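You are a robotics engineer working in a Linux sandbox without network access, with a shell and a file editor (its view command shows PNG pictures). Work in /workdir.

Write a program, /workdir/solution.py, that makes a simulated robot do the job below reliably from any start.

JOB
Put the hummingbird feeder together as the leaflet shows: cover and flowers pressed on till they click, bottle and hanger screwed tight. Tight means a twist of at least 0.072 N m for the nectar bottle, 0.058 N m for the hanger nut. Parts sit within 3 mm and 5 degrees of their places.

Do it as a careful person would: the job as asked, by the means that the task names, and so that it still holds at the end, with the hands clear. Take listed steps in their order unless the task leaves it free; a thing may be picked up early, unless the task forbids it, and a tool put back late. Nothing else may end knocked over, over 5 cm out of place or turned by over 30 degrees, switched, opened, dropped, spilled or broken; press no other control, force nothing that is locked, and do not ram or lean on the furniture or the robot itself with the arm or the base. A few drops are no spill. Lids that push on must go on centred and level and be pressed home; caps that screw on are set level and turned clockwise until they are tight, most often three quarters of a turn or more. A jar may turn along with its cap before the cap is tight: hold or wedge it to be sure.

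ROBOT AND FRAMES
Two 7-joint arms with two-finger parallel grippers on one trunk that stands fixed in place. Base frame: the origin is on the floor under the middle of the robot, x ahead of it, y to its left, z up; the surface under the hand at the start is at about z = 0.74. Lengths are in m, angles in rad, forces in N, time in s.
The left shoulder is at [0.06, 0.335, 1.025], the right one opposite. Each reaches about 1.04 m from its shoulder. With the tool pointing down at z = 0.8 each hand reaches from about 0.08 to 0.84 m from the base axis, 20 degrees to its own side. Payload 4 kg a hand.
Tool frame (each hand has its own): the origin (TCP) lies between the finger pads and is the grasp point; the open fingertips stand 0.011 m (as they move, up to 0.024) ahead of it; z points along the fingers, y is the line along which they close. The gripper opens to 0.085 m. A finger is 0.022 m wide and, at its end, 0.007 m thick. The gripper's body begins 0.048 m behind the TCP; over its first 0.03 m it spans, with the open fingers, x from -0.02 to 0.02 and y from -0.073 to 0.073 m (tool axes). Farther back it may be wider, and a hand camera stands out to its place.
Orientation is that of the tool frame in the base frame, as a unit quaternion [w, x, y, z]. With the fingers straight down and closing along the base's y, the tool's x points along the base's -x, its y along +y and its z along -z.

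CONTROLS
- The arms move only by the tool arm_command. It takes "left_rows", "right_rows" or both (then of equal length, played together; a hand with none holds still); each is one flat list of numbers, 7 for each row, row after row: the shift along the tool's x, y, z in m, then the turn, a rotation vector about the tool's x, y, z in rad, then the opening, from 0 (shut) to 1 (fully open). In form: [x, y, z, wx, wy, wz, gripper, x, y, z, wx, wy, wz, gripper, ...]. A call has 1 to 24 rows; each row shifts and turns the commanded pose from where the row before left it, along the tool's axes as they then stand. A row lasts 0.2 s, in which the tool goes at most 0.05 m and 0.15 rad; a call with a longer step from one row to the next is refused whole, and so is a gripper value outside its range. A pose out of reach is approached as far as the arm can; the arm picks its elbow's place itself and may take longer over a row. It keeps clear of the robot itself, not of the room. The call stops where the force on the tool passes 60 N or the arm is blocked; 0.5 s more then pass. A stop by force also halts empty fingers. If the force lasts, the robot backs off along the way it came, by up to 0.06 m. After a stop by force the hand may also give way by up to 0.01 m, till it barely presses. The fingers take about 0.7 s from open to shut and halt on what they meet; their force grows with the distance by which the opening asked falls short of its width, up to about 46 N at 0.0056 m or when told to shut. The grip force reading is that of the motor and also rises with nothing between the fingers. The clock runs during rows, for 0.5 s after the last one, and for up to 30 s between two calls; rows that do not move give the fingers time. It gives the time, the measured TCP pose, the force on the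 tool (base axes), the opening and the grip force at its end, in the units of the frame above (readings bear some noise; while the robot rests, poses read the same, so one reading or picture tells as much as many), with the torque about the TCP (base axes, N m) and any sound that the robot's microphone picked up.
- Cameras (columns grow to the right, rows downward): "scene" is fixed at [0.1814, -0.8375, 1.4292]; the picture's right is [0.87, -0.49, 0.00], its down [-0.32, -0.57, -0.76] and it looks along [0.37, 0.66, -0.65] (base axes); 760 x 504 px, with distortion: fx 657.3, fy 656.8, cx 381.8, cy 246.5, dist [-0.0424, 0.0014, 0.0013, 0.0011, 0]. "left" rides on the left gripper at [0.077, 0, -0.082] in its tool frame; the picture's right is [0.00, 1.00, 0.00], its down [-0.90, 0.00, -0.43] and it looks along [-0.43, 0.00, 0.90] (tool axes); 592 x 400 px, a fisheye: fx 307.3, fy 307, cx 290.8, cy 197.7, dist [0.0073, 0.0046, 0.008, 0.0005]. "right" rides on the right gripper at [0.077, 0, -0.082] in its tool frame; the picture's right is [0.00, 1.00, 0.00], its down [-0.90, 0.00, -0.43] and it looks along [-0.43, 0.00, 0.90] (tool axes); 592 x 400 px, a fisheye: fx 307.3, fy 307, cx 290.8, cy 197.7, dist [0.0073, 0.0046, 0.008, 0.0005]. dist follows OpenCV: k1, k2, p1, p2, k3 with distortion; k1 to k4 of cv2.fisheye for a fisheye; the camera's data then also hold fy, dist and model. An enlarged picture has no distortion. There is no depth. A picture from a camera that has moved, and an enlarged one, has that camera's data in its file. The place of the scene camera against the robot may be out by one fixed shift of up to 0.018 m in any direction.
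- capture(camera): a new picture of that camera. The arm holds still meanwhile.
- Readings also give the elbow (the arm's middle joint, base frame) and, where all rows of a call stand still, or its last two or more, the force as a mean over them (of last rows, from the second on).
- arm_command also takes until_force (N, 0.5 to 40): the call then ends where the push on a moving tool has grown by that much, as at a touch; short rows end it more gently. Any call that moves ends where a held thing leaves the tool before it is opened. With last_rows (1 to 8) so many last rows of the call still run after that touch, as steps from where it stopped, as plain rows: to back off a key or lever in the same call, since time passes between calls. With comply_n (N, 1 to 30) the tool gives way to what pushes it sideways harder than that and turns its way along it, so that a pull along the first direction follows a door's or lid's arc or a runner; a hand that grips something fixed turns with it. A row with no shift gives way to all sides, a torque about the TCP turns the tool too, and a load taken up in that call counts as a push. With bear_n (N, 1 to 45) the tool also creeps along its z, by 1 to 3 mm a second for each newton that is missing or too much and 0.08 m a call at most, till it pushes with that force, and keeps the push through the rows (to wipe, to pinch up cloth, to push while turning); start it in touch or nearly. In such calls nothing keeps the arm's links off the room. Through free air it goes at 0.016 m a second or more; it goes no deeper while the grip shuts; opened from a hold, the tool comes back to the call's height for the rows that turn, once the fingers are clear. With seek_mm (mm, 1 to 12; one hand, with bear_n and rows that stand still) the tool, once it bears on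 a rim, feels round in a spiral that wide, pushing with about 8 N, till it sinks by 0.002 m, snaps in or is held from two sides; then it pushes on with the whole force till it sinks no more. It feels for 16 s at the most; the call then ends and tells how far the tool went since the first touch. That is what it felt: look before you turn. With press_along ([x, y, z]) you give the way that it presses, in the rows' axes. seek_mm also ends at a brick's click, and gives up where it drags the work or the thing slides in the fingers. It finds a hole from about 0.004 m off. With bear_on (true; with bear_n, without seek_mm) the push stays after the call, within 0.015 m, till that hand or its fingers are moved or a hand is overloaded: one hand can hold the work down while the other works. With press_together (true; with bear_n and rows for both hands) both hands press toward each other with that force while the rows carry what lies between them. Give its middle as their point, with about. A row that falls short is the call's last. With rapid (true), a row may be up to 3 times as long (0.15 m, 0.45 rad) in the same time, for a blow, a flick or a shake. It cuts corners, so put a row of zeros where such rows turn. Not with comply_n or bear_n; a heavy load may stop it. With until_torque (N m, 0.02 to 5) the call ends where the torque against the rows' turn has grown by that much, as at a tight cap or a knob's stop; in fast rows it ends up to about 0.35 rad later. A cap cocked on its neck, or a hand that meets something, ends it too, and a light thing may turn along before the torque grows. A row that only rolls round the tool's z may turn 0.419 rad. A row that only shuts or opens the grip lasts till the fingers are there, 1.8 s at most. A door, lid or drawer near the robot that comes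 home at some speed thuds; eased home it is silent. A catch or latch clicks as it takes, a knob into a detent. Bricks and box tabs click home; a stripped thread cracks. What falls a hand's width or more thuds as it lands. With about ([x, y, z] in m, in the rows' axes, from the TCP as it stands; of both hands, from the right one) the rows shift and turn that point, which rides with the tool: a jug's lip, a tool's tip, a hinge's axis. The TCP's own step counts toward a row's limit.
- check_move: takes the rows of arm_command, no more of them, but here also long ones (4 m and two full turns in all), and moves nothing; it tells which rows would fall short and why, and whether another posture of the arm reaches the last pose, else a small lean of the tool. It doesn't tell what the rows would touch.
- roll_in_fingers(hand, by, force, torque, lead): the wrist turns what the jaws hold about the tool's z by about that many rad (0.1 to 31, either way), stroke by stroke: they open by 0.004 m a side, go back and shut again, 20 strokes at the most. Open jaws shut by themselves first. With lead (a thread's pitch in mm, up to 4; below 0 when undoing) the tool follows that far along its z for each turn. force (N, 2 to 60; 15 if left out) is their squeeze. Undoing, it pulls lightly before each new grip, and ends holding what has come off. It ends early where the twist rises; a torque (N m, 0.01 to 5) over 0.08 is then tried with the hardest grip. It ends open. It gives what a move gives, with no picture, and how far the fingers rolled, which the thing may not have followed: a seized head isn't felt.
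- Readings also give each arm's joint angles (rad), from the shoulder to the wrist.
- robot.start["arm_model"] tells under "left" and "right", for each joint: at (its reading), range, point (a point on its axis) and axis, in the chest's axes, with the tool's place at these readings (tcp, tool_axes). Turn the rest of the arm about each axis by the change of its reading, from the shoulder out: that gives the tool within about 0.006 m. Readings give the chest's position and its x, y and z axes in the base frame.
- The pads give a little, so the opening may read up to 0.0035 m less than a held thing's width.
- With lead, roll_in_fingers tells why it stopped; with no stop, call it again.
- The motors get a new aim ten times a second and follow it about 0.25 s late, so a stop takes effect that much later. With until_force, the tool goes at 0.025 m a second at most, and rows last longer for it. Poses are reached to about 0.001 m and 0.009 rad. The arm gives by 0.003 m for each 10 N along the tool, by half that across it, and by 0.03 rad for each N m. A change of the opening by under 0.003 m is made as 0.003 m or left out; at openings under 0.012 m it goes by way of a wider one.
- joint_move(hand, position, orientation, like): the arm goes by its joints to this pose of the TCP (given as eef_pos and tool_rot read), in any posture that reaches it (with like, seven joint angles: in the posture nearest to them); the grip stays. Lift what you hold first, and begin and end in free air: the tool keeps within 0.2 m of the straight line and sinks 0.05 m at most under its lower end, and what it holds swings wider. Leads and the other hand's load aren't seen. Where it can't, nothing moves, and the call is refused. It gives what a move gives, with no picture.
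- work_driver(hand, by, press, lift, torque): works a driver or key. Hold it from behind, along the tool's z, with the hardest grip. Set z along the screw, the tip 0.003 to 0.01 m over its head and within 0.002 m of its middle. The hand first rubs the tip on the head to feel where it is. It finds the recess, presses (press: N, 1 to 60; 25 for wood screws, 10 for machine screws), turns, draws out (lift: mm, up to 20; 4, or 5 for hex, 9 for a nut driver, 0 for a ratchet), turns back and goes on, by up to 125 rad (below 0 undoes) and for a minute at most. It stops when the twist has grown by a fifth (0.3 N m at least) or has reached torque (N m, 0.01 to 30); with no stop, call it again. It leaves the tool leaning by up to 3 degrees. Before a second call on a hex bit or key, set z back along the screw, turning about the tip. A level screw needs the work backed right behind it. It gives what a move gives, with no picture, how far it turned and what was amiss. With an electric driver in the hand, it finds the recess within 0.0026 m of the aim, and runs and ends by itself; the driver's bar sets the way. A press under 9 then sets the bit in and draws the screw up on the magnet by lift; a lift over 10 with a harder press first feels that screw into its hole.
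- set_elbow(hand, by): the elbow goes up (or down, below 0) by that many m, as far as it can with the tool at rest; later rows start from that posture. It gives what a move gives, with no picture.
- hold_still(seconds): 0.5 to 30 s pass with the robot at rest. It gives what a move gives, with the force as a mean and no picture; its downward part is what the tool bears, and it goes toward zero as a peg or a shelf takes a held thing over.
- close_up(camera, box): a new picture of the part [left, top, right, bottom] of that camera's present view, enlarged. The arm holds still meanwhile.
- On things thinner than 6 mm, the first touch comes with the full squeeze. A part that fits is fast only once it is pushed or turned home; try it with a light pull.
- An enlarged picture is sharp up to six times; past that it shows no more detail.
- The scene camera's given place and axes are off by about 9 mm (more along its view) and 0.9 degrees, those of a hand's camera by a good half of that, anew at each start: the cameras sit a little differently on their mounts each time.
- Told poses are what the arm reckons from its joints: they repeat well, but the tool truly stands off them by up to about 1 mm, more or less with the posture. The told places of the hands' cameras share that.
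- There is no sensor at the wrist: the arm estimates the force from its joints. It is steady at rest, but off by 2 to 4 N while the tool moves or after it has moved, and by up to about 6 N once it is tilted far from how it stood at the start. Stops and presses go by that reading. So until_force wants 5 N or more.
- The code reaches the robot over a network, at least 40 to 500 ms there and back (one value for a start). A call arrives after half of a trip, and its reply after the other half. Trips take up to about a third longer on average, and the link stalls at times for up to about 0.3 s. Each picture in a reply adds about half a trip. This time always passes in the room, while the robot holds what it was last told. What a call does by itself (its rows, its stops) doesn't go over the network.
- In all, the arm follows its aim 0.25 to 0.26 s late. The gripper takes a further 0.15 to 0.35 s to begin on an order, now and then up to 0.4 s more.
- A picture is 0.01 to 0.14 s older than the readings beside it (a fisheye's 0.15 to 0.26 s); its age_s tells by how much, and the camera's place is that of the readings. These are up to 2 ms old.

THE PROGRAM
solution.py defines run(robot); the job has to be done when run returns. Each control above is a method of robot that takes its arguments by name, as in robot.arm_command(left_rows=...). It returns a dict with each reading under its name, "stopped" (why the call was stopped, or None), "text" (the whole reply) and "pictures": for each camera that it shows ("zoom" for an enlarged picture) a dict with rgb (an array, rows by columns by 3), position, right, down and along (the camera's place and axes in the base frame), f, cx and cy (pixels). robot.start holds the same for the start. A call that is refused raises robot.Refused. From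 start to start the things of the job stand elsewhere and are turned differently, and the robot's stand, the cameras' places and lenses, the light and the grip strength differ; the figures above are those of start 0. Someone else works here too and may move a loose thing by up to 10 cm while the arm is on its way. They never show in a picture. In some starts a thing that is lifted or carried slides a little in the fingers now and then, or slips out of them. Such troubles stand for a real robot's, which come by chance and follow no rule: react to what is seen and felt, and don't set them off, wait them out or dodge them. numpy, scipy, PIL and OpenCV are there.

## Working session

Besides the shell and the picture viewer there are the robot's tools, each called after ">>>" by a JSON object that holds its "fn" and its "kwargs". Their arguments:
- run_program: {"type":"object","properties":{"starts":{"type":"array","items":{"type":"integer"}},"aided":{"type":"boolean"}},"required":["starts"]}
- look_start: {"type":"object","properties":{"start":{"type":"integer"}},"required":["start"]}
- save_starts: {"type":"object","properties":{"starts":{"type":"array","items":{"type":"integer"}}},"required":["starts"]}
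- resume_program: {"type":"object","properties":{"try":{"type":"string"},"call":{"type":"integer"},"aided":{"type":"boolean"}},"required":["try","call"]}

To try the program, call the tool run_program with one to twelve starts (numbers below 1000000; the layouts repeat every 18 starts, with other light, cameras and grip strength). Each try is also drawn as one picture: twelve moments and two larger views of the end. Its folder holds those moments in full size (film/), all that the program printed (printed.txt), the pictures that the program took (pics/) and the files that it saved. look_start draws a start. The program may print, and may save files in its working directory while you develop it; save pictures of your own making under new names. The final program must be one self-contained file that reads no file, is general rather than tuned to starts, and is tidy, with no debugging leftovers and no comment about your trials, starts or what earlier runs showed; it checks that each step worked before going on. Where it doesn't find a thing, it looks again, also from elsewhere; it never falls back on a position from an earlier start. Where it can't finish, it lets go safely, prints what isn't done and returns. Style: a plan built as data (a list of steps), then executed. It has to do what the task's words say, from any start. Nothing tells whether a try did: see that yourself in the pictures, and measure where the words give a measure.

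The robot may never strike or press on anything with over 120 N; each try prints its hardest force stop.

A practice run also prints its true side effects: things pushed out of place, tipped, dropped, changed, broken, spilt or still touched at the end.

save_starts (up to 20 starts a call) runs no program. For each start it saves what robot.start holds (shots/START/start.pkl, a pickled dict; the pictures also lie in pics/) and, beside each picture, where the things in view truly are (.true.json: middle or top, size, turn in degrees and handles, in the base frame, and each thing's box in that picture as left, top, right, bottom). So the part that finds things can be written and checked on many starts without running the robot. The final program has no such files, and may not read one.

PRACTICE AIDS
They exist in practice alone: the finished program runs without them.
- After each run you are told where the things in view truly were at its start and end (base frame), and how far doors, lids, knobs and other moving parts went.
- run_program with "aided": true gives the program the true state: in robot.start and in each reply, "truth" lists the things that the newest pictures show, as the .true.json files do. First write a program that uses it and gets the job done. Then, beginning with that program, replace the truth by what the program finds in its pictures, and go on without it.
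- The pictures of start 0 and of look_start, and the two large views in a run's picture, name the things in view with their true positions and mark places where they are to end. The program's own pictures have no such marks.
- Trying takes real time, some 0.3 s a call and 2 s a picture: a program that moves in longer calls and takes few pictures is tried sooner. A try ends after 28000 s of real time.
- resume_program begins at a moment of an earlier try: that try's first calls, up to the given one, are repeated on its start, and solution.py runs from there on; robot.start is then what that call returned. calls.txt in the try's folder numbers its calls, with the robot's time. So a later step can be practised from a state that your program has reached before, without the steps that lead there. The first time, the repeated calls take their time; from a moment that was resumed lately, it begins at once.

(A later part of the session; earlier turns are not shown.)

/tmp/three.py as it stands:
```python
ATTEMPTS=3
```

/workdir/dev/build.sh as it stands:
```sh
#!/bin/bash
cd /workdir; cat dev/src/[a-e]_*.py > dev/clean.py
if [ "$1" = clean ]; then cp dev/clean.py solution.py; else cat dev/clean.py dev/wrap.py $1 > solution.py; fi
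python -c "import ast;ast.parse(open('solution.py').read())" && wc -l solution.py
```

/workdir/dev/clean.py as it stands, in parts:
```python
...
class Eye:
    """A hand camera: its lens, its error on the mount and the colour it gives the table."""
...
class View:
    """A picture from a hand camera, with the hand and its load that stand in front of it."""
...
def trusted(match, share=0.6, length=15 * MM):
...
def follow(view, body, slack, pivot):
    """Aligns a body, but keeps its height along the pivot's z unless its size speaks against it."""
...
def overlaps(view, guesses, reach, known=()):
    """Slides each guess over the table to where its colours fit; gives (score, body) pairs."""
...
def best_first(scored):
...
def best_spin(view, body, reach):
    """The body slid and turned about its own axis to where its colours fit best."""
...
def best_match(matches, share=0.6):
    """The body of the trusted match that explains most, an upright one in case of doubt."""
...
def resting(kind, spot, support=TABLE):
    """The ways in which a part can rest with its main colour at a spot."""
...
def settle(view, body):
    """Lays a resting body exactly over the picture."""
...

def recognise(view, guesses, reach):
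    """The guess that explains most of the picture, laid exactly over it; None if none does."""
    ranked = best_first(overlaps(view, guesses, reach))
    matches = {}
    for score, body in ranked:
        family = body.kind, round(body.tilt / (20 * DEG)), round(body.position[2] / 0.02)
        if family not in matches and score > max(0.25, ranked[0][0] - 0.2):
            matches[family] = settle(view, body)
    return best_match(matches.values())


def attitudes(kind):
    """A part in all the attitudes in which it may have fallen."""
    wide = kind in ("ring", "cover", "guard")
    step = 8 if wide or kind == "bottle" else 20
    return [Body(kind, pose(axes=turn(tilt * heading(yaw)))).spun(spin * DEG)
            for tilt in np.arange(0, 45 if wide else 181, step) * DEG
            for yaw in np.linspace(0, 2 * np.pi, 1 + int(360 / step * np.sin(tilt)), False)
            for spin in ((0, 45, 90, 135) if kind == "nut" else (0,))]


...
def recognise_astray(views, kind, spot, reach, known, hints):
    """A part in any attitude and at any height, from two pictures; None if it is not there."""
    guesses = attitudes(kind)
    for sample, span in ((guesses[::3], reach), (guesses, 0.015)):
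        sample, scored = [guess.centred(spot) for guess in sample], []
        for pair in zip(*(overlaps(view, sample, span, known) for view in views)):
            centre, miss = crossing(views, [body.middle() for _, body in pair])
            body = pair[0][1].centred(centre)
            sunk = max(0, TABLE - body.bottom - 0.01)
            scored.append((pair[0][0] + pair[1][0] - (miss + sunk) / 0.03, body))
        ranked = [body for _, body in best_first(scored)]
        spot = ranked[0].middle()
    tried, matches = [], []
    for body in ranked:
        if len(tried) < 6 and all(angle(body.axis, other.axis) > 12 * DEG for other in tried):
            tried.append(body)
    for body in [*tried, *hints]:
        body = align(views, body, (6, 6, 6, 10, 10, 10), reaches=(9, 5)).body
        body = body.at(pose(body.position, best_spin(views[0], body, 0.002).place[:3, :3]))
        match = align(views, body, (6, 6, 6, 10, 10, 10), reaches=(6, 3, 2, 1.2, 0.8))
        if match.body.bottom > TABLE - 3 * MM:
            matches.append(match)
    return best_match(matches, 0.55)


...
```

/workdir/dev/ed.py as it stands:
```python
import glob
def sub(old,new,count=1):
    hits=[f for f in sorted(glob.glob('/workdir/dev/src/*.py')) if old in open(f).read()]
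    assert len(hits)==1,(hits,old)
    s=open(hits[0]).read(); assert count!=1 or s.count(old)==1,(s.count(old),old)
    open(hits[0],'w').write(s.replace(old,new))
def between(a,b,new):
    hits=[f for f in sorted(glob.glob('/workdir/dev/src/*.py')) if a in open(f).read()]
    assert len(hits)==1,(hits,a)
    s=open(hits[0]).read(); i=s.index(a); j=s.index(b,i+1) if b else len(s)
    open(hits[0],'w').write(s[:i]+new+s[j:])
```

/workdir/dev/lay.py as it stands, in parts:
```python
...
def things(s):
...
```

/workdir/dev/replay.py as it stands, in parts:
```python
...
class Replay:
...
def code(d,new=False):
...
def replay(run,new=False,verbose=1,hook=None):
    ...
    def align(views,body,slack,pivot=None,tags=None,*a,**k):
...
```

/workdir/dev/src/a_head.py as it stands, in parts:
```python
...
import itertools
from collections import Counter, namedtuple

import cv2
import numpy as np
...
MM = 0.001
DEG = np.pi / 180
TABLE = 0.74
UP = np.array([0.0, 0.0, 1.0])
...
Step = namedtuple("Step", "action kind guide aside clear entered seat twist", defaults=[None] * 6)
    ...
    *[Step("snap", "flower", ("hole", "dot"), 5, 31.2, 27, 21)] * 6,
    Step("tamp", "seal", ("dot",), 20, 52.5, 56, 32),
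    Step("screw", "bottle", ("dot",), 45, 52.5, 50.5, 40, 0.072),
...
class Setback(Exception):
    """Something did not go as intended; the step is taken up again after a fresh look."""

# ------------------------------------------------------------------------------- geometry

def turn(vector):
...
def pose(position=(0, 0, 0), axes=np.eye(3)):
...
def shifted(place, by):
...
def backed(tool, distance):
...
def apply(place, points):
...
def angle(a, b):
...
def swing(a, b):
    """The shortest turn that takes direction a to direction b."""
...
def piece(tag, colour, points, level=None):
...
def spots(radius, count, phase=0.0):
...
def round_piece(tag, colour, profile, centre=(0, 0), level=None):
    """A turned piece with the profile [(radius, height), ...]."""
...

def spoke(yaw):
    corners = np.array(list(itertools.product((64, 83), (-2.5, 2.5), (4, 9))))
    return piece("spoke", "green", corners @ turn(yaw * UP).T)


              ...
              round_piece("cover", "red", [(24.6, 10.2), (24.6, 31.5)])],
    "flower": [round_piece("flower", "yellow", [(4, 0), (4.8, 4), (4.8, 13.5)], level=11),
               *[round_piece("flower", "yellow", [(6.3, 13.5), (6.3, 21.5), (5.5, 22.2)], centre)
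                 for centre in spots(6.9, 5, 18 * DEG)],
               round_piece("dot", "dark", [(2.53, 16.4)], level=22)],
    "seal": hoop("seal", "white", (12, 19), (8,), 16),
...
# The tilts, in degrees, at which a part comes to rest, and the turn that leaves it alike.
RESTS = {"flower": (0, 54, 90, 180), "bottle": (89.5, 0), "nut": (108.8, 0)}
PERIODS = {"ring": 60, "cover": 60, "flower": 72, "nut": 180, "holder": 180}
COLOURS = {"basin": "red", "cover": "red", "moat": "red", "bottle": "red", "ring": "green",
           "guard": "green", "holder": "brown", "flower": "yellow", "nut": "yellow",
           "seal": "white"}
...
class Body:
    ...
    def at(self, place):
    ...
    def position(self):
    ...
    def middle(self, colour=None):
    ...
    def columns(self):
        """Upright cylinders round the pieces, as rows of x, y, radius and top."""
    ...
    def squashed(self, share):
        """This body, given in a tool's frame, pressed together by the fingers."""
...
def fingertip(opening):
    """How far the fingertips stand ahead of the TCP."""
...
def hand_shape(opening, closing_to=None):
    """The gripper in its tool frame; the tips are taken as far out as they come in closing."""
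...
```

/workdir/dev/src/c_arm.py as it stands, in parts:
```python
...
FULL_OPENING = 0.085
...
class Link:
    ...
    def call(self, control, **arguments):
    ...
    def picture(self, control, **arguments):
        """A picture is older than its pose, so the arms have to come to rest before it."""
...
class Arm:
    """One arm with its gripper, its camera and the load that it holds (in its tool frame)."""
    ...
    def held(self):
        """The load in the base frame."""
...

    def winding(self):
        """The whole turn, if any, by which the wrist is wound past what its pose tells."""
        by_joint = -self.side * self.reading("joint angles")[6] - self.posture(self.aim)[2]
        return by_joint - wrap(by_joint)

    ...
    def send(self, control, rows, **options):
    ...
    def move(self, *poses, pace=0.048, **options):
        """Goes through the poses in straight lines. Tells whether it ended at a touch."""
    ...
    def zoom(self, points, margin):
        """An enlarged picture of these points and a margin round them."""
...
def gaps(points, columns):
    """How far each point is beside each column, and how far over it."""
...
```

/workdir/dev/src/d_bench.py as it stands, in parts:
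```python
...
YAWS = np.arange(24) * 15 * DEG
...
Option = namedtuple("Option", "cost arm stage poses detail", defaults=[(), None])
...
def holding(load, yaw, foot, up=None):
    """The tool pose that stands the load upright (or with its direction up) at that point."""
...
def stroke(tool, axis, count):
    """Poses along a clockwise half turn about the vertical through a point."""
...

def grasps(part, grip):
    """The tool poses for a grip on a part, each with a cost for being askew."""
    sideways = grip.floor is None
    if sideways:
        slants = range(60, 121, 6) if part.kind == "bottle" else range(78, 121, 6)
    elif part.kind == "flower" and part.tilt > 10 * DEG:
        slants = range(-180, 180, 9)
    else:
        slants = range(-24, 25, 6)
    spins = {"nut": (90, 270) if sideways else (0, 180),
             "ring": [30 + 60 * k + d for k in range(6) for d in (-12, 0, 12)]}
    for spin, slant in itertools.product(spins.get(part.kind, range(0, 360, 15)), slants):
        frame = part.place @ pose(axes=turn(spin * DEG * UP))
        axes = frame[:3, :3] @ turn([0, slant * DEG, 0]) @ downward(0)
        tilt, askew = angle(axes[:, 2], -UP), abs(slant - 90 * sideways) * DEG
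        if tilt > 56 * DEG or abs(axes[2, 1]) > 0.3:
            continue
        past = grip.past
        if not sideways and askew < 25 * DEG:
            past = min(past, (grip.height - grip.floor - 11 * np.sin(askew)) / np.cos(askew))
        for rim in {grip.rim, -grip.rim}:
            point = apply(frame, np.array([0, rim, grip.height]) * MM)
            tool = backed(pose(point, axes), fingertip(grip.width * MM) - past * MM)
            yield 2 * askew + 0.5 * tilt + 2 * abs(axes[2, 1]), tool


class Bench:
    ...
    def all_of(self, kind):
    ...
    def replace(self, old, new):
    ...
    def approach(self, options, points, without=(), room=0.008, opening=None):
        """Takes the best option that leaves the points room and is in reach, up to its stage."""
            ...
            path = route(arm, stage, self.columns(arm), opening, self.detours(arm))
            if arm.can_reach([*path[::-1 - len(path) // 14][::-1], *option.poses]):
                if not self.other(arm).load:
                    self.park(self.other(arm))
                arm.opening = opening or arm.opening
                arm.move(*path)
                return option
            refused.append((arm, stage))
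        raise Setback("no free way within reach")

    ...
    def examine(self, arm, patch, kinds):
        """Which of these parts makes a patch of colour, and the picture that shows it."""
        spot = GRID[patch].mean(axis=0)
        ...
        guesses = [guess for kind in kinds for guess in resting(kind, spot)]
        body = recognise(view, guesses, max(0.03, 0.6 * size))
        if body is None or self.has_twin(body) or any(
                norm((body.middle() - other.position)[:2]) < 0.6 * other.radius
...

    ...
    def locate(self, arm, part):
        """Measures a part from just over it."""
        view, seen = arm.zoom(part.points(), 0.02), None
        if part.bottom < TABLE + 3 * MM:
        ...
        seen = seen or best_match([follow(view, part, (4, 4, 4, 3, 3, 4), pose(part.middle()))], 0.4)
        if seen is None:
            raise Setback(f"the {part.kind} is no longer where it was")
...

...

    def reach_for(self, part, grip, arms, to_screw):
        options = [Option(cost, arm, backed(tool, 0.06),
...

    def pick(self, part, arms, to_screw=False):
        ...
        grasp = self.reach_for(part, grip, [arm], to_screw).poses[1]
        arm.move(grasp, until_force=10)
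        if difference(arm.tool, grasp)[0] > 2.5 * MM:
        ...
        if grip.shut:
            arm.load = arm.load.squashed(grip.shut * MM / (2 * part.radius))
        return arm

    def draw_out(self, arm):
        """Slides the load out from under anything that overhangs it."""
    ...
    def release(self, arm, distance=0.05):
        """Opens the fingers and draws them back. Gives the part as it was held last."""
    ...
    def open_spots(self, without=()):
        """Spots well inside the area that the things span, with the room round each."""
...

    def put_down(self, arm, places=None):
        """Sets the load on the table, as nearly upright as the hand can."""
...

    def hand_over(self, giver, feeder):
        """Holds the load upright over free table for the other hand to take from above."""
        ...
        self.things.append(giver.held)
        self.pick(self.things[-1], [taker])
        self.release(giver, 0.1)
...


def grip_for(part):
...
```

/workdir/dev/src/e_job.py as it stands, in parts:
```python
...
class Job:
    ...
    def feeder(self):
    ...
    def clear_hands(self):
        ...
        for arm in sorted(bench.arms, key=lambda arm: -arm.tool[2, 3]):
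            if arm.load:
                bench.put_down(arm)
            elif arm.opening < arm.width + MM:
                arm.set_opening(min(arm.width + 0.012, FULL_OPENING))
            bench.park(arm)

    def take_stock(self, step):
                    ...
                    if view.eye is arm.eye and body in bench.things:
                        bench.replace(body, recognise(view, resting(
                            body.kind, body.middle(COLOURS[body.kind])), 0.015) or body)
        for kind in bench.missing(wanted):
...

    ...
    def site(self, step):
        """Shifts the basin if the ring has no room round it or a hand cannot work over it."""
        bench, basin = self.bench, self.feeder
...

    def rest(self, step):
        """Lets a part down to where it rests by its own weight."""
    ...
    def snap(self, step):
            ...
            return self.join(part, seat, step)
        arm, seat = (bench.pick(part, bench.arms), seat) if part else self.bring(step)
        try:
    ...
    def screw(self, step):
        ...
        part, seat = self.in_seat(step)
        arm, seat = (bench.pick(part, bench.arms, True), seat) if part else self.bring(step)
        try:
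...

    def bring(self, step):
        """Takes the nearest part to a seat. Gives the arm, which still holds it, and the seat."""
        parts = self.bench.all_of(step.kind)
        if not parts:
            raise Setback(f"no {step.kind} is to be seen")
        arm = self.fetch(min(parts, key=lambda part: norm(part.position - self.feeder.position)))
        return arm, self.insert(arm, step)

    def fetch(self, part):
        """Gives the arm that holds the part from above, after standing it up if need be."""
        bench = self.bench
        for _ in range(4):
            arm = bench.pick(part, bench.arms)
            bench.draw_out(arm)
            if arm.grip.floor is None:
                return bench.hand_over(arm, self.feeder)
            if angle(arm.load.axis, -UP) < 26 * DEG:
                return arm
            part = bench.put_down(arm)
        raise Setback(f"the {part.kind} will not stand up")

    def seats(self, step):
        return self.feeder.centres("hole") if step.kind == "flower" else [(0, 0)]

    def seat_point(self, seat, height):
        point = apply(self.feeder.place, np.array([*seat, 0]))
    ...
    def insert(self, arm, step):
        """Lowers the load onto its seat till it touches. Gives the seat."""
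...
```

View /tmp/m.png

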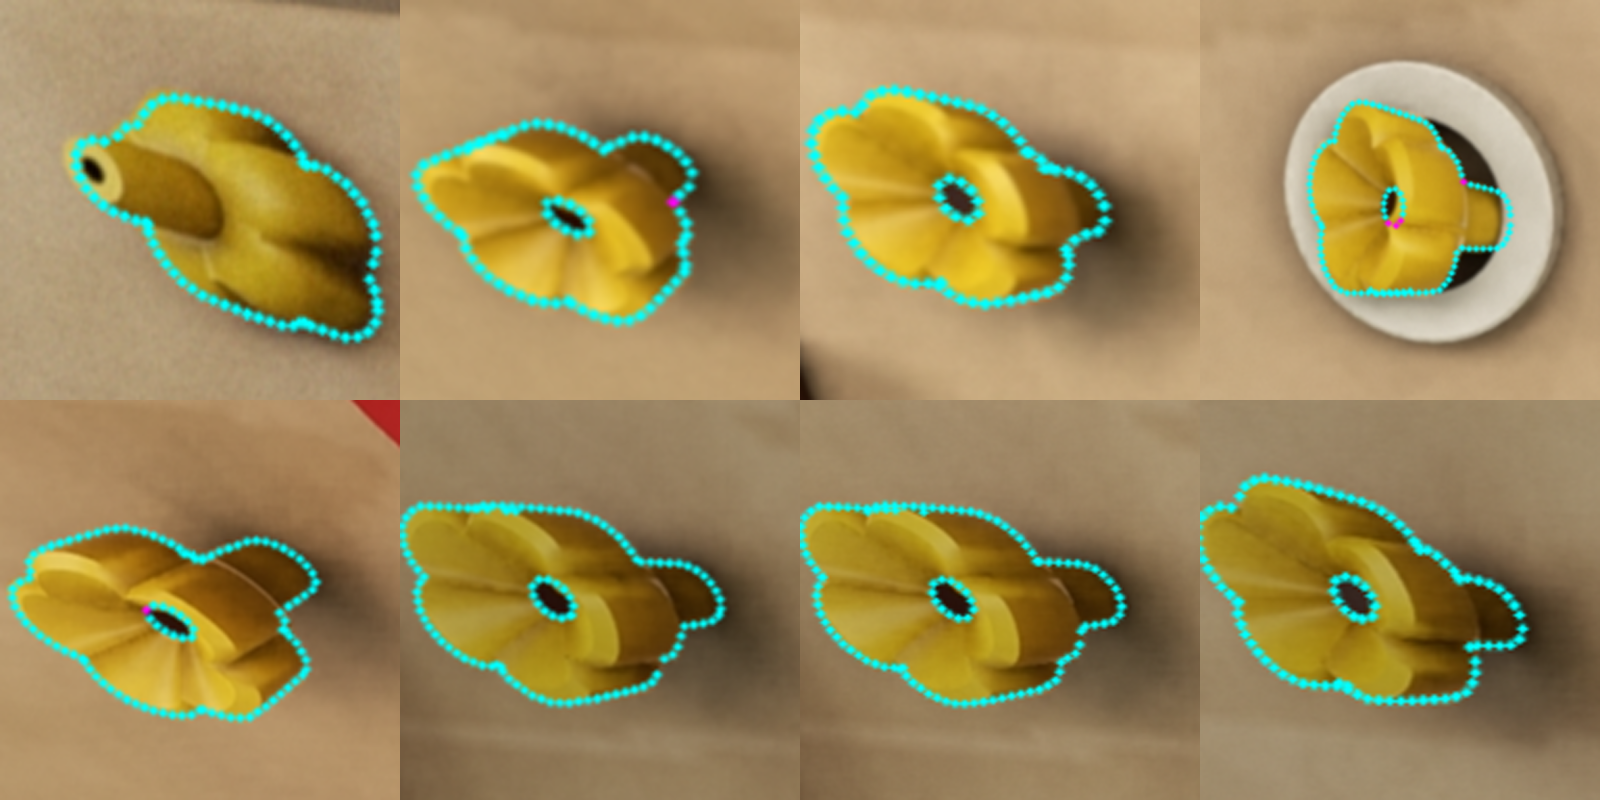

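```bash
cd /workdir; cat > /tmp/e.py <<'E'
exec(open('/workdir/dev/ed.py').read())
between('''    "flower": [round_piece("flower", "yellow", [(4, 0)''','''               round_piece("dot"''','''    "flower": [round_piece("flower", "yellow", [(4, 0), (4.4, 4), (4.4, 13)], level=11),
               *[petal(way) for way in spots(1, 5, 18 * DEG)],
''')
sub('''

def spoke(yaw):''','''
def petal(way):
    rings = ((5.3, 6.6, 12.6), (6.9, 6.3, 21.5), (6.9, 5.5, 22.2))
    return piece("flower", "yellow", [(*(out * way + spot), z) for out, radius, z in rings
                                      for spot in spots(radius, 18)])


def spoke(yaw):''')
sub('''# ------------------------------------------------------------------------------- geometry''','''class NoWay(Setback):
    """No pose for the task is both free and within reach. The arms have not moved."""


# ------------------------------------------------------------------------------- geometry''')
sub('''raise Setback("no free way within reach")''','''raise NoWay("no free way within reach")''')
sub('''Step("tamp", "seal", ("dot",), 20, 52.5, 56, 32)''','''Step("tamp", "seal", ("dot",), 20, 52.5, 60, 32)''')
sub('''arm.load.squashed(grip.shut * MM / (2 * part.radius))''','''arm.load.squashed((arm.width + 0.5 * MM) / (2 * part.radius))''')
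# recognition
between('''def recognise(view, guesses, reach):''','''def attitudes(kind):''','''def shortlist(scored, count, apart):
    """The best guesses, leaving out those that are much like a better one."""
    chosen = []
    for _, body in best_first(scored):
        if len(chosen) < count and all(body.kind != other.kind or angle(body.axis, other.axis) > apart
                                       for other in chosen):
            chosen.append(body)
    return chosen


def respun(view, body):
    return body.at(pose(body.position, best_spin(view, body, 0.002).place[:3, :3]))


def candidates(view, guesses, reach):
    """The likely ones among the guesses, each laid exactly over the picture."""
    scored, matches = overlaps(view, guesses, reach), []
    least = max(0.25, best_first(scored)[0][0] - 0.25)
    for body in shortlist([entry for entry in scored if entry[0] > least], 10, 30 * DEG):
        matches.append(settle(view, body))
        if body.kind == "flower" and not trusted(matches[-1], 0.9):
            matches[-1] = settle(view, respun(view, matches[-1].body))
        if trusted(matches[-1], 0.9):
            break
    return matches


''')
between('''        ranked = [body for _, body in best_first(scored)]''','''        match = align(views, body, (6, 6, 6, 10, 10, 10), reaches=(6, 3''','''        spot = best_first(scored)[0][1].middle()
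    matches = []
    for body in [*shortlist(scored, 8, (25 if kind == "flower" else 12) * DEG), *hints]:
        body = respun(views[0], align(views, body, (6, 6, 6, 10, 10, 10), reaches=(9, 5)).body)
''')
sub('''        body = recognise(view, guesses, max(0.03, 0.6 * size))
''','''        body = best_match(candidates(view, guesses, max(0.03, 0.6 * size)))
''')
between('''        view, seen = arm.zoom(part.points(), 0.02), None''','''        if seen is None:''','''        view, matches = arm.zoom(part.points(), 0.02), []
        if part.bottom < TABLE + 3 * MM:
            matches = candidates(view, resting(part.kind, part.middle(COLOURS[part.kind])), 0.02)
        if not any(trusted(match, 0.8) for match in matches):
            matches.append(follow(view, part, (4, 4, 4, 3, 3, 4), pose(part.middle())))
        seen = best_match(matches, 0.45)
''')
sub('''                        bench.replace(body, recognise(view, resting(
                            body.kind, body.middle(COLOURS[body.kind])), 0.015) or body)''','''                        guesses = resting(body.kind, body.middle(COLOURS[body.kind]))
                        bench.replace(body, best_match(candidates(view, guesses, 0.015)) or body)''')
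sub('''RESTS = {"flower": (0, 54, 90, 180)''','''RESTS = {"flower": (0, 57, 90, 180)''')
# grasps
sub('''        for rim in {grip.rim, -grip.rim}:
            point = apply(frame, np.array([0, rim, grip.height]) * MM)
            tool = backed(pose(point, axes), fingertip(grip.width * MM) - past * MM)
            yield 2 * askew + 0.5 * tilt + 2 * abs(axes[2, 1]), tool''','''        for rim, short in itertools.product({grip.rim, -grip.rim}, (0, 2, 4) if tight else (0,)):
            point = apply(frame, np.array([0, rim, grip.height]) * MM)
            tool = backed(pose(point, axes), fingertip(grip.width * MM) + (short - past) * MM)
            yield 2 * askew + 0.5 * tilt + 2 * abs(axes[2, 1]) + 0.2 * short, tool''')
sub('''def grasps(part, grip):
    """The tool poses for a grip on a part, each with a cost for being askew."""''','''def grasps(part, grip, tight):
    """The tool poses for a grip on a part, with their costs; in a tight spot shallow ones too."""''')
between('''    def reach_for(self, part, grip, arms, to_screw):''','''        arm.move(grasp, until_force=10)''','''    def reach_for(self, part, arms, to_screw):
        """Takes one of the arms, which come with a cost each, to just before a grip on the part."""
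        grip = grip_for(part)
        for tight in (False, True):
            opening = (grip.opening + grip.width + 2) / 2 * MM if tight else grip.opening * MM
            options = [Option(cost + arms[arm], arm, backed(tool, 0.06),
                              [backed(tool, 0.025), *stroke(tool, part.position, 1 + 4 * to_screw)])
                       for cost, tool in grasps(part, grip, tight) for arm in arms]
            points = np.vstack([piece.points for piece in hand_shape(opening, grip.width * MM)])
            try:
                return self.approach(options, points, [part], 0.004 if tight else 0.008, opening)
            except NoWay:
                pass
        raise NoWay(f"no hand can get at the {part.kind}")

    def pick(self, part, preferred=(), to_screw=False):
        """Closes a free hand on the part, by its side if it is a lying bottle or nut."""
        arms = {arm: 0 if arm in preferred else 1 for arm in self.arms if not arm.load}
        arm = self.reach_for(part, arms, to_screw).arm
        part = self.locate(arm, part)
        grip, grasp = grip_for(part), self.reach_for(part, {arm: 0}, to_screw).poses[1]
''')
sub('''        self.pick(self.things[-1], [taker])''','''        self.pick(self.things[-1])''')
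sub('''(bench.pick(part, bench.arms), seat) if part''','''(bench.pick(part), seat) if part''')
sub('''(bench.pick(part, bench.arms, True), seat) if part''','''(bench.pick(part, to_screw=True), seat) if part''')
# put down
between('''    def put_down(self, arm, places=None):''','''    def hand_over(self''','''    def free_places(self, part, takers):
        """Places near a part where it can lie free and one of these arms gets at it."""
        here, size = part.middle(), part.size
        scored = [(-norm(cell - here) - 3 * max(0, size + 0.05 - room), cell)
                  for cell, room in self.open_spots()
                  if room > size + 0.012 and any(arm.serves(cell, 0.68) for arm in takers)]
        return [cell for _, cell in best_first(scored)[:160:8]]

    def put_down(self, arm, places):
        """Sets the load on the table, as nearly upright as the hand can."""
        load, points = arm.load, arm.points(arm.grip.opening * MM)
        slant = angle(load.axis, -UP)
        tilt = min(RESTS.get(load.kind, (0,)),
                   key=lambda rest: rest + 999 * (abs(slant - rest * DEG) > 55 * DEG)) * DEG
        up = turn(swing(load.axis, -UP) * tilt / max(slant, 1e-9)) @ load.axis
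        options = []
        for (rank, place), yaw in itertools.product(enumerate(places), YAWS):
            tool = holding(load, yaw, place, up)
            set_down = load.at(tool @ load.place)
            lowest = min(set_down.bottom, apply(tool, points)[:, 2].min())
            tool = shifted(tool, [*(place - set_down.middle())[:2], TABLE - lowest])
            options.append(Option(rank / 20, arm, shifted(tool, 0.025 * UP),
                                  [tool, backed(tool, 0.05)]))
        self.approach(options, points, room=0.02)
        return self.lower(arm)

    def lower(self, arm):
        """Lowers the load straight down and lets go of it where it touches."""
        arm.move(shifted(arm.aim, (TABLE - 8 * MM - arm.held.bottom) * UP), until_force=5, pace=0.004)
        self.things.append(self.release(arm))
        return self.things[-1]

''')
sub('''    def winding(self):''','''    def serves(self, spot, reach=0.655):
        """Whether the hand can work upright over a spot on the table."""
        return norm((spot - self.shoulder)[:2]) < reach and -self.side * spot[1] < 0.16

    def winding(self):''')
sub('''            if arm.load:
                bench.put_down(arm)
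''','''            if arm.load:
                try:
                    bench.put_down(arm, bench.free_places(arm.held, [arm]))
                except NoWay:
                    bench.lower(arm)
''')
between('''        """Shifts the basin if the ring has no room''','''    def rest(self, step):''','''        """Shifts the basin if the ring has no room round it or no hand can work over it."""
        bench, basin = self.bench, self.feeder
        rings = bench.all_of("ring")

        def hands(spot, room, margin):
            free = room > 0.092 + margin and all(
                norm(spot - ring.position) > 0.158 + margin for ring in rings)
            return free * sum(arm.serves(spot, 0.655 - margin) for arm in bench.arms)

        others = bench.columns(without=[basin, *rings])
        if not hands(basin.position, gaps(basin.position[None], others)[0].min(initial=1), 0):
            scored = [(0.02 * hands(spot, room, 0.004) - norm(spot - basin.position), spot)
                      for spot, room in bench.open_spots([basin, *rings]) if hands(spot, room, 0.004)]
            if not scored:
                raise Setback("there is no room for the feeder")
            arm = bench.pick(basin)
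            bench.locate(arm, bench.put_down(arm, [spot for _, spot in best_first(scored)[:6]]))

''')
between('''    def bring(self, step):''','''    def seats(self, step):''','''    def bring(self, step):
        """Takes the nearest part to a seat. Gives the arm, which still holds it, and the seat.

        A part that is not held upright, or not by a hand that reaches the seat, is passed to the
        other hand or set down and taken anew.
        """
        bench, site = self.bench, self.feeder.position
        workers = [arm for arm in bench.arms if arm.serves(site)] or [
            min(bench.arms, key=lambda arm: norm(site - arm.shoulder))]
        if not bench.all_of(step.kind):
            raise Setback(f"no {step.kind} is to be seen")
        part = min(bench.all_of(step.kind), key=lambda body: norm(body.position - site))
        for _ in range(5):
            sideways = grip_for(part).floor is None
            arm = bench.pick(part, [bench.other(arm) for arm in workers] if sideways else workers)
            bench.draw_out(arm)
            if arm.grip.floor is None:
                arm = bench.hand_over(arm, self.feeder)
            if angle(arm.load.axis, -UP) < 26 * DEG:
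                with suppress(NoWay):
                    return arm, self.insert(arm, step)
            part = bench.put_down(arm, bench.free_places(arm.held, workers))
        raise Setback(f"the {step.kind} cannot be brought to its seat")

''')
sub('''            try:
                return self.approach(options, points, [part], 0.004 if tight else 0.008, opening)
            except NoWay:
                pass
''','''            with suppress(NoWay):
                return self.approach(options, points, [part], 0.004 if tight else 0.008, opening)
''')
sub('''from collections import Counter, namedtuple
''','''from collections import Counter, namedtuple
from contextlib import suppress
''')
E
python /tmp/e.py; dev/build.sh /tmp/three.py
cat > dev/inject.py <<'E'

# DEV: drops the load in mid carry
import sys as _sys
_rng=np.random.default_rng(); _move=Arm.move; _left=dict(DROPS)
def _mv(self,*poses,**kw):
    f=_sys._getframe(1)
    if self.load and f.f_code.co_name=='approach' and f.f_back.f_code.co_name in WHERE and _left.get(self.load.kind,0)>0 and _rng.random()<CHANCE:
        rows=self.rows(poses,0.048,0.145); k=int(len(rows)*_rng.uniform(*SPAN)); _left[self.load.kind]-=1
        rows=rows[:k+2]
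        for r in rows[max(0,k-1):]: r[6]=min(1,(self.grip.opening*MM)/FULL_OPENING)
        while rows: self.send('arm_command',rows[:24]); rows=rows[24:]
        kind=self.load.kind; self.aim=self.tool; self.load=None; self.opening=self.grip.opening*MM
        self.link.call('hold_still',seconds=2)
        raise Setback('INJECTED drop at %s'%np.round(self.tool[:3,3],2))
    return _move(self,*poses,**kw)
Arm.move=_mv
E
cat > /tmp/a.py <<'E'
exec(open('/workdir/dev/replay.py').read().split("if __name__")[0])
G=code('',True); globals().update({k:v for k,v in G.items() if k[0]!='_' and k not in('load','code','calls','show')})
D=pickle.load(open('/tmp/flowers.pkl','rb'))
for d in D:
    eye=Eye(d['picture']); eye.mount=d['mount']; eye.wood=d['wood']; eye.calibrated=True
    v=View(d['picture'],eye,0.085); t=d['t']; c=np.array(t['centre']); t0=time.time()
    M=candidates(v,resting('flower',c+[0.003,0.002,0])+resting('nut',c),0.03); b=best_match(M)
    print(d['name'],t['tilt'],'->',b and (b.kind,round(np.degrees(b.tilt)),np.round((apply(b.place,np.array([0,0,.0112]))-c)*1e3,1)),[(round(np.degrees(m.body.tilt)),round(m.found*1e3),round(m.missed*1e3)) for m in M][:5],'%.1fs'%(time.time()-t0))
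E
python /tmp/a.py
```

```text
1764 solution.py
028_start5:7 0 -> ('flower', 0, array([-0.8,  0.2,  0.2])) [(0, 117, 12)] 0.2s
028_start5:8 0 -> ('flower', 0, array([-1.2, -0.3,  0.2])) [(0, 113, 10)] 0.2s
028_start5:21 0 -> ('flower', 90, array([-1.8,  0.2,  2. ])) [(90, 99, 7)] 0.3s
028_start5:28 0 -> ('flower', 0, array([-0.9,  1.3,  0.2])) [(84, 126, 28), (85, 126, 19), (78, 104, 54), (64, 114, 60), (83, 117, 25)] 0.6s
028_start5:279 180 -> ('flower', 108, array([ 3.6, 11.8,  2.2])) [(180, 93, 34), (87, 108, 37), (109, 82, 44), (108, 104, 24), (61, 89, 57)] 0.6s
028_start5:309 180 -> ('flower', 108, array([ 3.9, 11.7,  2.2])) [(180, 94, 36), (86, 111, 36), (108, 105, 22), (65, 89, 56), (105, 107, 34)] 0.7s
028_start10:7 0 -> ('flower', 77, array([-2.9,  1.5,  2.8])) [(77, 108, 10)] 0.3s
028_start10:8 0 -> ('flower', 92, array([-3. ,  2.1,  4. ])) [(92, 99, 9)] 0.3s
028_start10:23 0 -> ('flower', 0, array([-1. , -2. ,  0.2])) [(0, 124, 12)] 0.3s
028_start10:26 43 -> ('flower', 43, array([-0.2, -1.6, -1.2])) [(180, 51, 37), (46, 85, 21), (0, 65, 52), (43, 99, 15), (62, 73, 33)] 0.7s
028_start10:241 0 -> ('flower', 0, array([-0.7, -2.2,  0.2])) [(0, 127, 9)] 0.2s
028_start10:243 43 -> ('flower', 43, array([ 0.1, -1.7, -1.1])) [(180, 59, 29), (45, 86, 19), (0, 57, 62), (62, 77, 31), (43, 98, 15)] 0.7s
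028_start10:295 43 -> ('flower', 43, array([ 0. , -1.6, -1. ])) [(180, 58, 28), (46, 84, 23), (0, 62, 55), (43, 98, 14), (106, 82, 11)] 0.7s
028_start10:325 43 -> ('flower', 43, array([ 0.1, -1.6, -1. ])) [(180, 54, 33), (0, 65, 52), (43, 98, 14), (45, 85, 20), (62, 73, 33)] 0.7s
028_start6:10 0 -> ('flower', 0, array([0.8, 0.7, 0.2])) [(0, 139, 5)] 0.2s
028_start6:11 0 -> ('flower', 0, array([0.4, 0.7, 0.2])) [(0, 109, 6)] 0.2s
027_start4:24 0 -> ('flower', 0, array([ 0.1, -0.8,  0.2])) [(0, 137, 9)] 0.2s
027_start4:25 0 -> ('flower', 0, array([-0.6, -0.2,  0.2])) [(0, 134, 11)] 0.2s
027_start4:26 0 -> ('flower', 0, array([ 0. , -0.4,  0.2])) [(89, 105, 12), (0, 124, 13)] 0.3s
027_start4:27 0 -> ('flower', 0, array([ 0. , -1. ,  0.2])) [(100, 95, 15), (0, 114, 12)] 0.3s
027_start4:128 0 -> ('flower', 0, array([-0.1, -0.6,  0.2])) [(0, 132, 11)] 0.2s
027_start4:129 0 -> ('flower', 0, array([-0.6, -0.1,  0.2])) [(0, 140, 9)] 0.2s
027_start4:130 0 -> ('flower', 90, array([-0.4,  1.6,  2. ])) [(90, 104, 11)] 0.2s
027_start4:131 0 -> ('flower', 0, array([ 0.1, -0.8,  0.2])) [(0, 117, 10)] 0.2s
```

```bash
cd /workdir/dev; ls; wc -l src/*.py; cat src/a_head.py
```

```text
base0.py
build.sh
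cal0.py
clean.py
ed.py
h3.py
hough.py
hough2.py
inject.py
lay.py
mont.py
off.py
replay.py
scat.py
shapefit.py
showlog.py
src
v0.py
wrap.py
  351 src/a_head.py
  420 src/b_vision.py
  260 src/c_arm.py
  401 src/d_bench.py
  307 src/e_job.py
 1739 total
"""Puts the hummingbird feeder together, in the order of its leaflet.

The hand cameras find the parts by laying outlines of their known shapes over the pictures.
Each part is measured again in the fingers, next to its seat, before it goes in, and each
step is checked by depth, sound, torque and a last picture before the next one begins.
"""
import itertools
from collections import Counter, namedtuple
from contextlib import suppress

import cv2
import numpy as np
from numpy.linalg import inv, norm
from scipy.ndimage import gaussian_filter1d, maximum_filter1d
from scipy.spatial.transform import Rotation

MM = 0.001
DEG = np.pi / 180
TABLE = 0.74
UP = np.array([0.0, 0.0, 1.0])

# One step of the job. The part is aimed by the "guide" features of the feeder, which it sees
# from "aside" mm beside its seat. The heights are those of its foot, in mm over the table:
# "clear" on the rim of what it goes onto, "entered" once it is past that, "seat" at home.
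# "twist" is the torque that counts as tight.
Step = namedtuple("Step", "action kind guide aside clear entered seat twist", defaults=[None] * 6)

PLAN = [
    Step("site", "basin"),
    Step("rest", "ring", ("basin",), 0, 28, 11, 6),
    Step("snap", "cover", ("basin", "perch"), 80, 28, 25, 21),
    *[Step("snap", "flower", ("hole", "dot"), 5, 31.2, 27, 21)] * 6,
    Step("tamp", "seal", ("dot",), 20, 52.5, 60, 32),
    Step("screw", "bottle", ("dot",), 45, 52.5, 50.5, 40, 0.072),
    Step("rest", "guard", ("tip",), 72, 204, 147, 142),
    Step("rest", "moat", ("tip",), 38, 204, 181, 176),
    Step("screw", "nut", ("tip",), 20, 204, 202, 195.5, 0.058),
]

# How a part is held, in mm: its width in the jaws, their opening on the way in, the height
# on its axis that the pads cross, how far the tips go past that, the height they must stay
# over, the radius of the wall if it is pinched by its rim, and the opening asked to hold it.
Grip = namedtuple("Grip", "width opening height past floor rim shut", defaults=[None, 0, 0])

TOP_GRIPS = {
    "basin": Grip(3.2, 20, 22, 8, 8, rim=58.6),
    "ring": Grip(5.4, 16, 9, 4.5, 1, rim=84.9),
    "cover": Grip(49.2, 63, 22, 9, 11.5),
    "flower": Grip(24, 35, 18.5, 5.5, 12.5),
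    "seal": Grip(29, 48, 4, 3.6, 0.2, shut=29),
    "bottle": Grip(24.4, 40, 117, 3.5, 113),
    "guard": Grip(25.6, 42, 29, 5, 22),
    "moat": Grip(44.2, 58, 11, 5, 1.5),
    "nut": Grip(4.9, 38, 27, 8, 17),
}
SIDE_GRIPS = {"bottle": Grip(56, 74, 68, 12), "nut": Grip(21.2, 35, 3, 7)}

TAMPING = 7 * MM
ATTEMPTS = 8


class Setback(Exception):
    """Something did not go as intended; the step is taken up again after a fresh look."""


class NoWay(Setback):
    """No pose for the task is both free and within reach. The arms have not moved."""


# ------------------------------------------------------------------------------- geometry

def turn(vector):
    return Rotation.from_rotvec(vector).as_matrix()


def turn_vector(axes):
    return Rotation.from_matrix(axes).as_rotvec()


def pose(position=(0, 0, 0), axes=np.eye(3)):
    result = np.eye(4)
    result[:3, :3], result[:3, 3] = axes, position
    return result


def shifted(place, by):
    return pose(place[:3, 3] + by, place[:3, :3])


def backed(tool, distance):
    return shifted(tool, -distance * tool[:3, 2])


def turned_about(point, vector):
    axes = turn(vector)
    return pose(point - axes @ point, axes)


def apply(place, points):
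    return points @ place[:3, :3].T + place[:3, 3]


def angle(a, b):
    return np.arctan2(norm(np.cross(a, b)), np.dot(a, b))


def swing(a, b):
    """The shortest turn that takes direction a to direction b."""
    axis = np.cross(a, b)
    return axis / max(norm(axis), 1e-12) * angle(a, b)


def difference(a, b):
    """Distance and angle between two poses."""
    return norm(a[:3, 3] - b[:3, 3]), norm(turn_vector(a[:3, :3].T @ b[:3, :3]))


def between(a, b, share):
    return pose(a[:3, 3] + share * (b - a)[:3, 3],
                a[:3, :3] @ turn(share * turn_vector(a[:3, :3].T @ b[:3, :3])))


def wrap(value):
    return (value + np.pi) % (2 * np.pi) - np.pi


def ramp(value, low, high):
    return max(0.0, (value - low) / (high - low))


def heading(yaw):
    return np.array([np.cos(yaw), np.sin(yaw), 0.0])


def ahead_of(tool):
    """The level direction in which the hand's camera looks."""
    return turn(swing(tool[:3, 2], -UP)) @ -tool[:3, 0]


def downward(yaw, tilt=0.0):
    """Tool axes: the camera looks towards the heading yaw, the fingers lean that way by tilt."""
    return turn(yaw * UP) @ turn([0, -tilt, 0]) @ np.diag([-1.0, 1.0, -1.0])


# --------------------------------------------------------------------------------- shapes
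# A shape is a list of convex pieces, given in mm round the part's own upright axis.

Piece = namedtuple("Piece", "tag colour points level")


def piece(tag, colour, points, level=None):
    points = np.array(points, float) * MM
    return Piece(tag, colour, points, points[:, 2].mean() if level is None else level * MM)


def spots(radius, count, phase=0.0):
    around = phase + np.arange(count) * 2 * np.pi / count
    return radius * np.stack([np.cos(around), np.sin(around)], axis=1)


def block(tag, colour, *spans):
    lines = [np.linspace(a, b, 2 + int(abs(b - a) / 21)) for a, b in spans]
    return piece(tag, colour, list(itertools.product(*lines)))


def round_piece(tag, colour, profile, centre=(0, 0), level=None):
    """A turned piece with the profile [(radius, height), ...]."""
    corners = int(np.clip(12 + max(r for r, _ in profile), 16, 72))
    return piece(tag, colour, [(*(centre + spot), z) for r, z in profile
                               for spot in spots(r, corners)], level)


def hoop(tag, colour, radii, heights, count=36):
    return [piece(tag, colour, [(r * np.cos(a), r * np.sin(a), z) for r in radii for z in heights
                                for a in (k + np.array([0, 0.5, 1])) * 2 * np.pi / count])
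            for k in range(count)]


def petal(way):
    rings = ((5.3, 6.6, 12.6), (6.9, 6.3, 21.5), (6.9, 5.5, 22.2))
    return piece("flower", "yellow", [(*(out * way + spot), z) for out, radius, z in rings
                                      for spot in spots(radius, 18)])


def spoke(yaw):
    corners = np.array(list(itertools.product((64, 83), (-2.5, 2.5), (4, 9))))
    return piece("spoke", "green", corners @ turn(yaw * UP).T)


def eyelet_side(index):
    return piece("nut", "yellow", [
        ((11.1 + out) * np.cos(a), across, 26 + (11.1 + out) * np.sin(a))
        for a in (index * 30 * DEG, (index + 1) * 30 * DEG) for out, across in spots(2.46, 8)])


SHAPES = {
    "basin": [round_piece("basin", "red", [(66.1, 0), (66.1, 6)]),
              round_piece("basin", "red", [(60.2, 6), (60.2, 15.3)], level=7),
              round_piece("basin", "red", [(60.2, 15.3), (60.2, 26.8), (59.2, 28)])],
    "ring": [*hoop("perch", "green", (82.7, 87.5), (4.8, 14.1)),
             *hoop("collar", "green", (61.4, 65.3), (0, 8.7)),
             *[spoke((30 + 60 * k) * DEG) for k in range(6)]],
    "cover": [round_piece("cover", "red", [(64, 0), (64, 9.2), (63, 10.2)]),
              *[round_piece("hole", "dark", [(5.1, 10.2)], centre) for centre in spots(45, 6)],
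              round_piece("cover", "red", [(24.6, 10.2), (24.6, 31.5)])],
    "flower": [round_piece("flower", "yellow", [(4, 0), (4.4, 4), (4.4, 13)], level=11),
               *[petal(way) for way in spots(1, 5, 18 * DEG)],
               round_piece("dot", "dark", [(2.53, 16.4)], level=22)],
    "seal": hoop("seal", "white", (12, 19), (8,), 16),
    "bottle": [round_piece("glass", "glass", [(15.8, 0), (15.8, 16)]),
               round_piece("glass", "glass", [(15.8, 16), (24.7, 34)]),
               *[round_piece("glass", "glass", [(24.7, z), (24.7, z + 17)])
                 for z in range(34, 100, 17)],
               round_piece("cap", "red", [(28.75, 100.2), (28.75, 109), (19.8, 111.8)]),
               round_piece("cap", "red", [(12, 111.8), (12, 120)]),
               *[round_piece("rod", "yellow", [(3.9, z), (3.9, z + 4.25)])
                 for z in np.arange(120, 154, 4.25)],
               round_piece("tip", "yellow", [(3.9, 154), (3.9, 161), (2.8, 164)])],
    "guard": [round_piece("guard", "green", [(55.9, 0), (55.9, 4.1), (12.8, 22)]),
              round_piece("guard", "green", [(12.8, 22), (12.8, 34)], level=33)],
    "moat": [round_piece("moat", "red", [(22.1, 0), (22.1, 19.6)], level=19.6)],
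    "nut": [round_piece("nut", "yellow", [(10.6, 0), (10.6, 11.5), (6, 14)]),
            *[eyelet_side(k) for k in range(12)]],
    "holder": [block("holder", "brown", (x, x + 12.5), (y, y + 12.5), (0, 18))
               for x in np.arange(-50, 50, 12.5) for y in np.arange(-75, 75, 12.5)],
}

# The tilts, in degrees, at which a part comes to rest, and the turn that leaves it alike.
RESTS = {"flower": (0, 57, 90, 180), "bottle": (89.5, 0), "nut": (108.8, 0)}
PERIODS = {"ring": 60, "cover": 60, "flower": 72, "nut": 180, "holder": 180}
COLOURS = {"basin": "red", "cover": "red", "moat": "red", "bottle": "red", "ring": "green",
           "guard": "green", "holder": "brown", "flower": "yellow", "nut": "yellow",
           "seal": "white"}

# Clear or mirroring pieces, whose outline shows only from the side.
FAINT = ("glass", "rod")


class Body:
    """A shape at a pose."""

    def __init__(self, kind, place, pieces=None):
        self.kind, self.place = kind, place
        self.pieces = SHAPES[kind] if pieces is None else pieces

    def at(self, place):
        return Body(self.kind, place, self.pieces)

    @property
    def position(self):
        return self.place[:3, 3]

    @property
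    def axis(self):
        return self.place[:3, 2]

    @property
    def tilt(self):
        return angle(self.axis, UP)

    @property
    def radius(self):
        return max(norm(part.points[:, :2], axis=1).max() for part in self.pieces)

    @property
    def size(self):
        return norm(self.points() - self.middle(), axis=1).max()

    @property
    def bottom(self):
        return min(self.points()[:, 2].min(), self.position[2])

    def points(self, colour=None):
        return apply(self.place, np.vstack([p.points for p in self.pieces
                                            if colour in (None, p.colour)]))

    def middle(self, colour=None):
        points = self.points(colour)
        return (points.min(axis=0) + points.max(axis=0)) / 2

    def columns(self):
        """Upright cylinders round the pieces, as rows of x, y, radius and top."""
        rows = []
        for part in self.pieces:
            points = apply(self.place, part.points)
            centre = points[:, :2].mean(axis=0)
            wall = 3.5 * MM if part.colour == "glass" else 0
            rows.append([*centre, norm(points[:, :2] - centre, axis=1).max() + wall,
                         points[:, 2].max() + wall])
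        return np.array(rows)

    def spun(self, by):
        return self.at(self.place @ pose(axes=turn(by * UP)))

    def centred(self, point):
        return self.at(shifted(self.place, point - self.middle()))

    def squashed(self, share):
        """This body, given in a tool's frame, pressed together by the fingers."""
        squash = self.place[:3, :3].T @ np.diag([1, share, 1]) @ self.place[:3, :3]
        return Body(self.kind, self.place,
                    [part._replace(points=part.points @ squash) for part in self.pieces])

    def only(self, keep):
        return Body(self.kind, self.place, list(filter(keep, self.pieces)))

    def centres(self, tag):
        return [p.points[:, :2].mean(axis=0) for p in self.pieces if p.tag == tag]

    def joined(self, other, tag=None):
        """This body with another one fixed to it. A hole that the other one fills is left out."""
        local = inv(self.place) @ other.place
        own = [p for p in self.pieces
               if p.tag != "hole" or norm((p.points.mean(axis=0) - local[:3, 3])[:2]) > 5 * MM]
        return Body(self.kind, self.place, own + [
            Piece(tag or p.tag, p.colour, apply(local, p.points), p.level + local[2, 3])
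            for p in other.pieces if p.tag != "spoke"])


def fingertip(opening):
    """How far the fingertips stand ahead of the TCP."""
    return np.sqrt(0.0571 ** 2 - (opening / 2 - 0.0049) ** 2) - 0.0326


def hand_shape(opening, closing_to=None):
    """The gripper in its tool frame; the tips are taken as far out as they come in closing."""
    half = opening / 2 / MM
    tip = fingertip(closing_to or opening) / MM
    pieces = [block("palm", "hand", (-20, 20), (-42, 42), (-100, -48)),
              block("rear", "hand", (65, 100), (-13, 13), (-115, -80)),
              block("rear", "hand", (-55, -37), (-20, 20), (-118, -80)),
              block("rear", "hand", (35, 81), (-45, 45), (-160, -140)),
              *[piece("rear", "hand", [(*spot, z) for spot in spots(48, 14)])
                for z in range(-360, -100, 28)]]
    for side in (1, -1):
        for tag, thickness, across, along in (("finger", 11, (0, 7), (-38, 0)),
                                              ("finger", 9, (6, 13), (-44, -6)),
                                              ("palm", 18, (-4, 32), (-75, -42))):
            pieces.append(block(tag, "hand", (-thickness, thickness),
                                side * (half + np.array(across)), tip + np.array(along)))
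    return pieces


def leaflet_shape(width):
    """The leaflet leans back along x from its foot, which runs along y."""
    edges = np.linspace(0, width / MM, 2 + int(width / 0.02))
    return [piece("leaflet", "white", [(x, y, z) for x in (back, back + 20) for y in ends
                                       for z in (0, min(270, 1.8 * x))])
            for back in range(0, 200, 20) for ends in zip(edges, edges[1:])]
```

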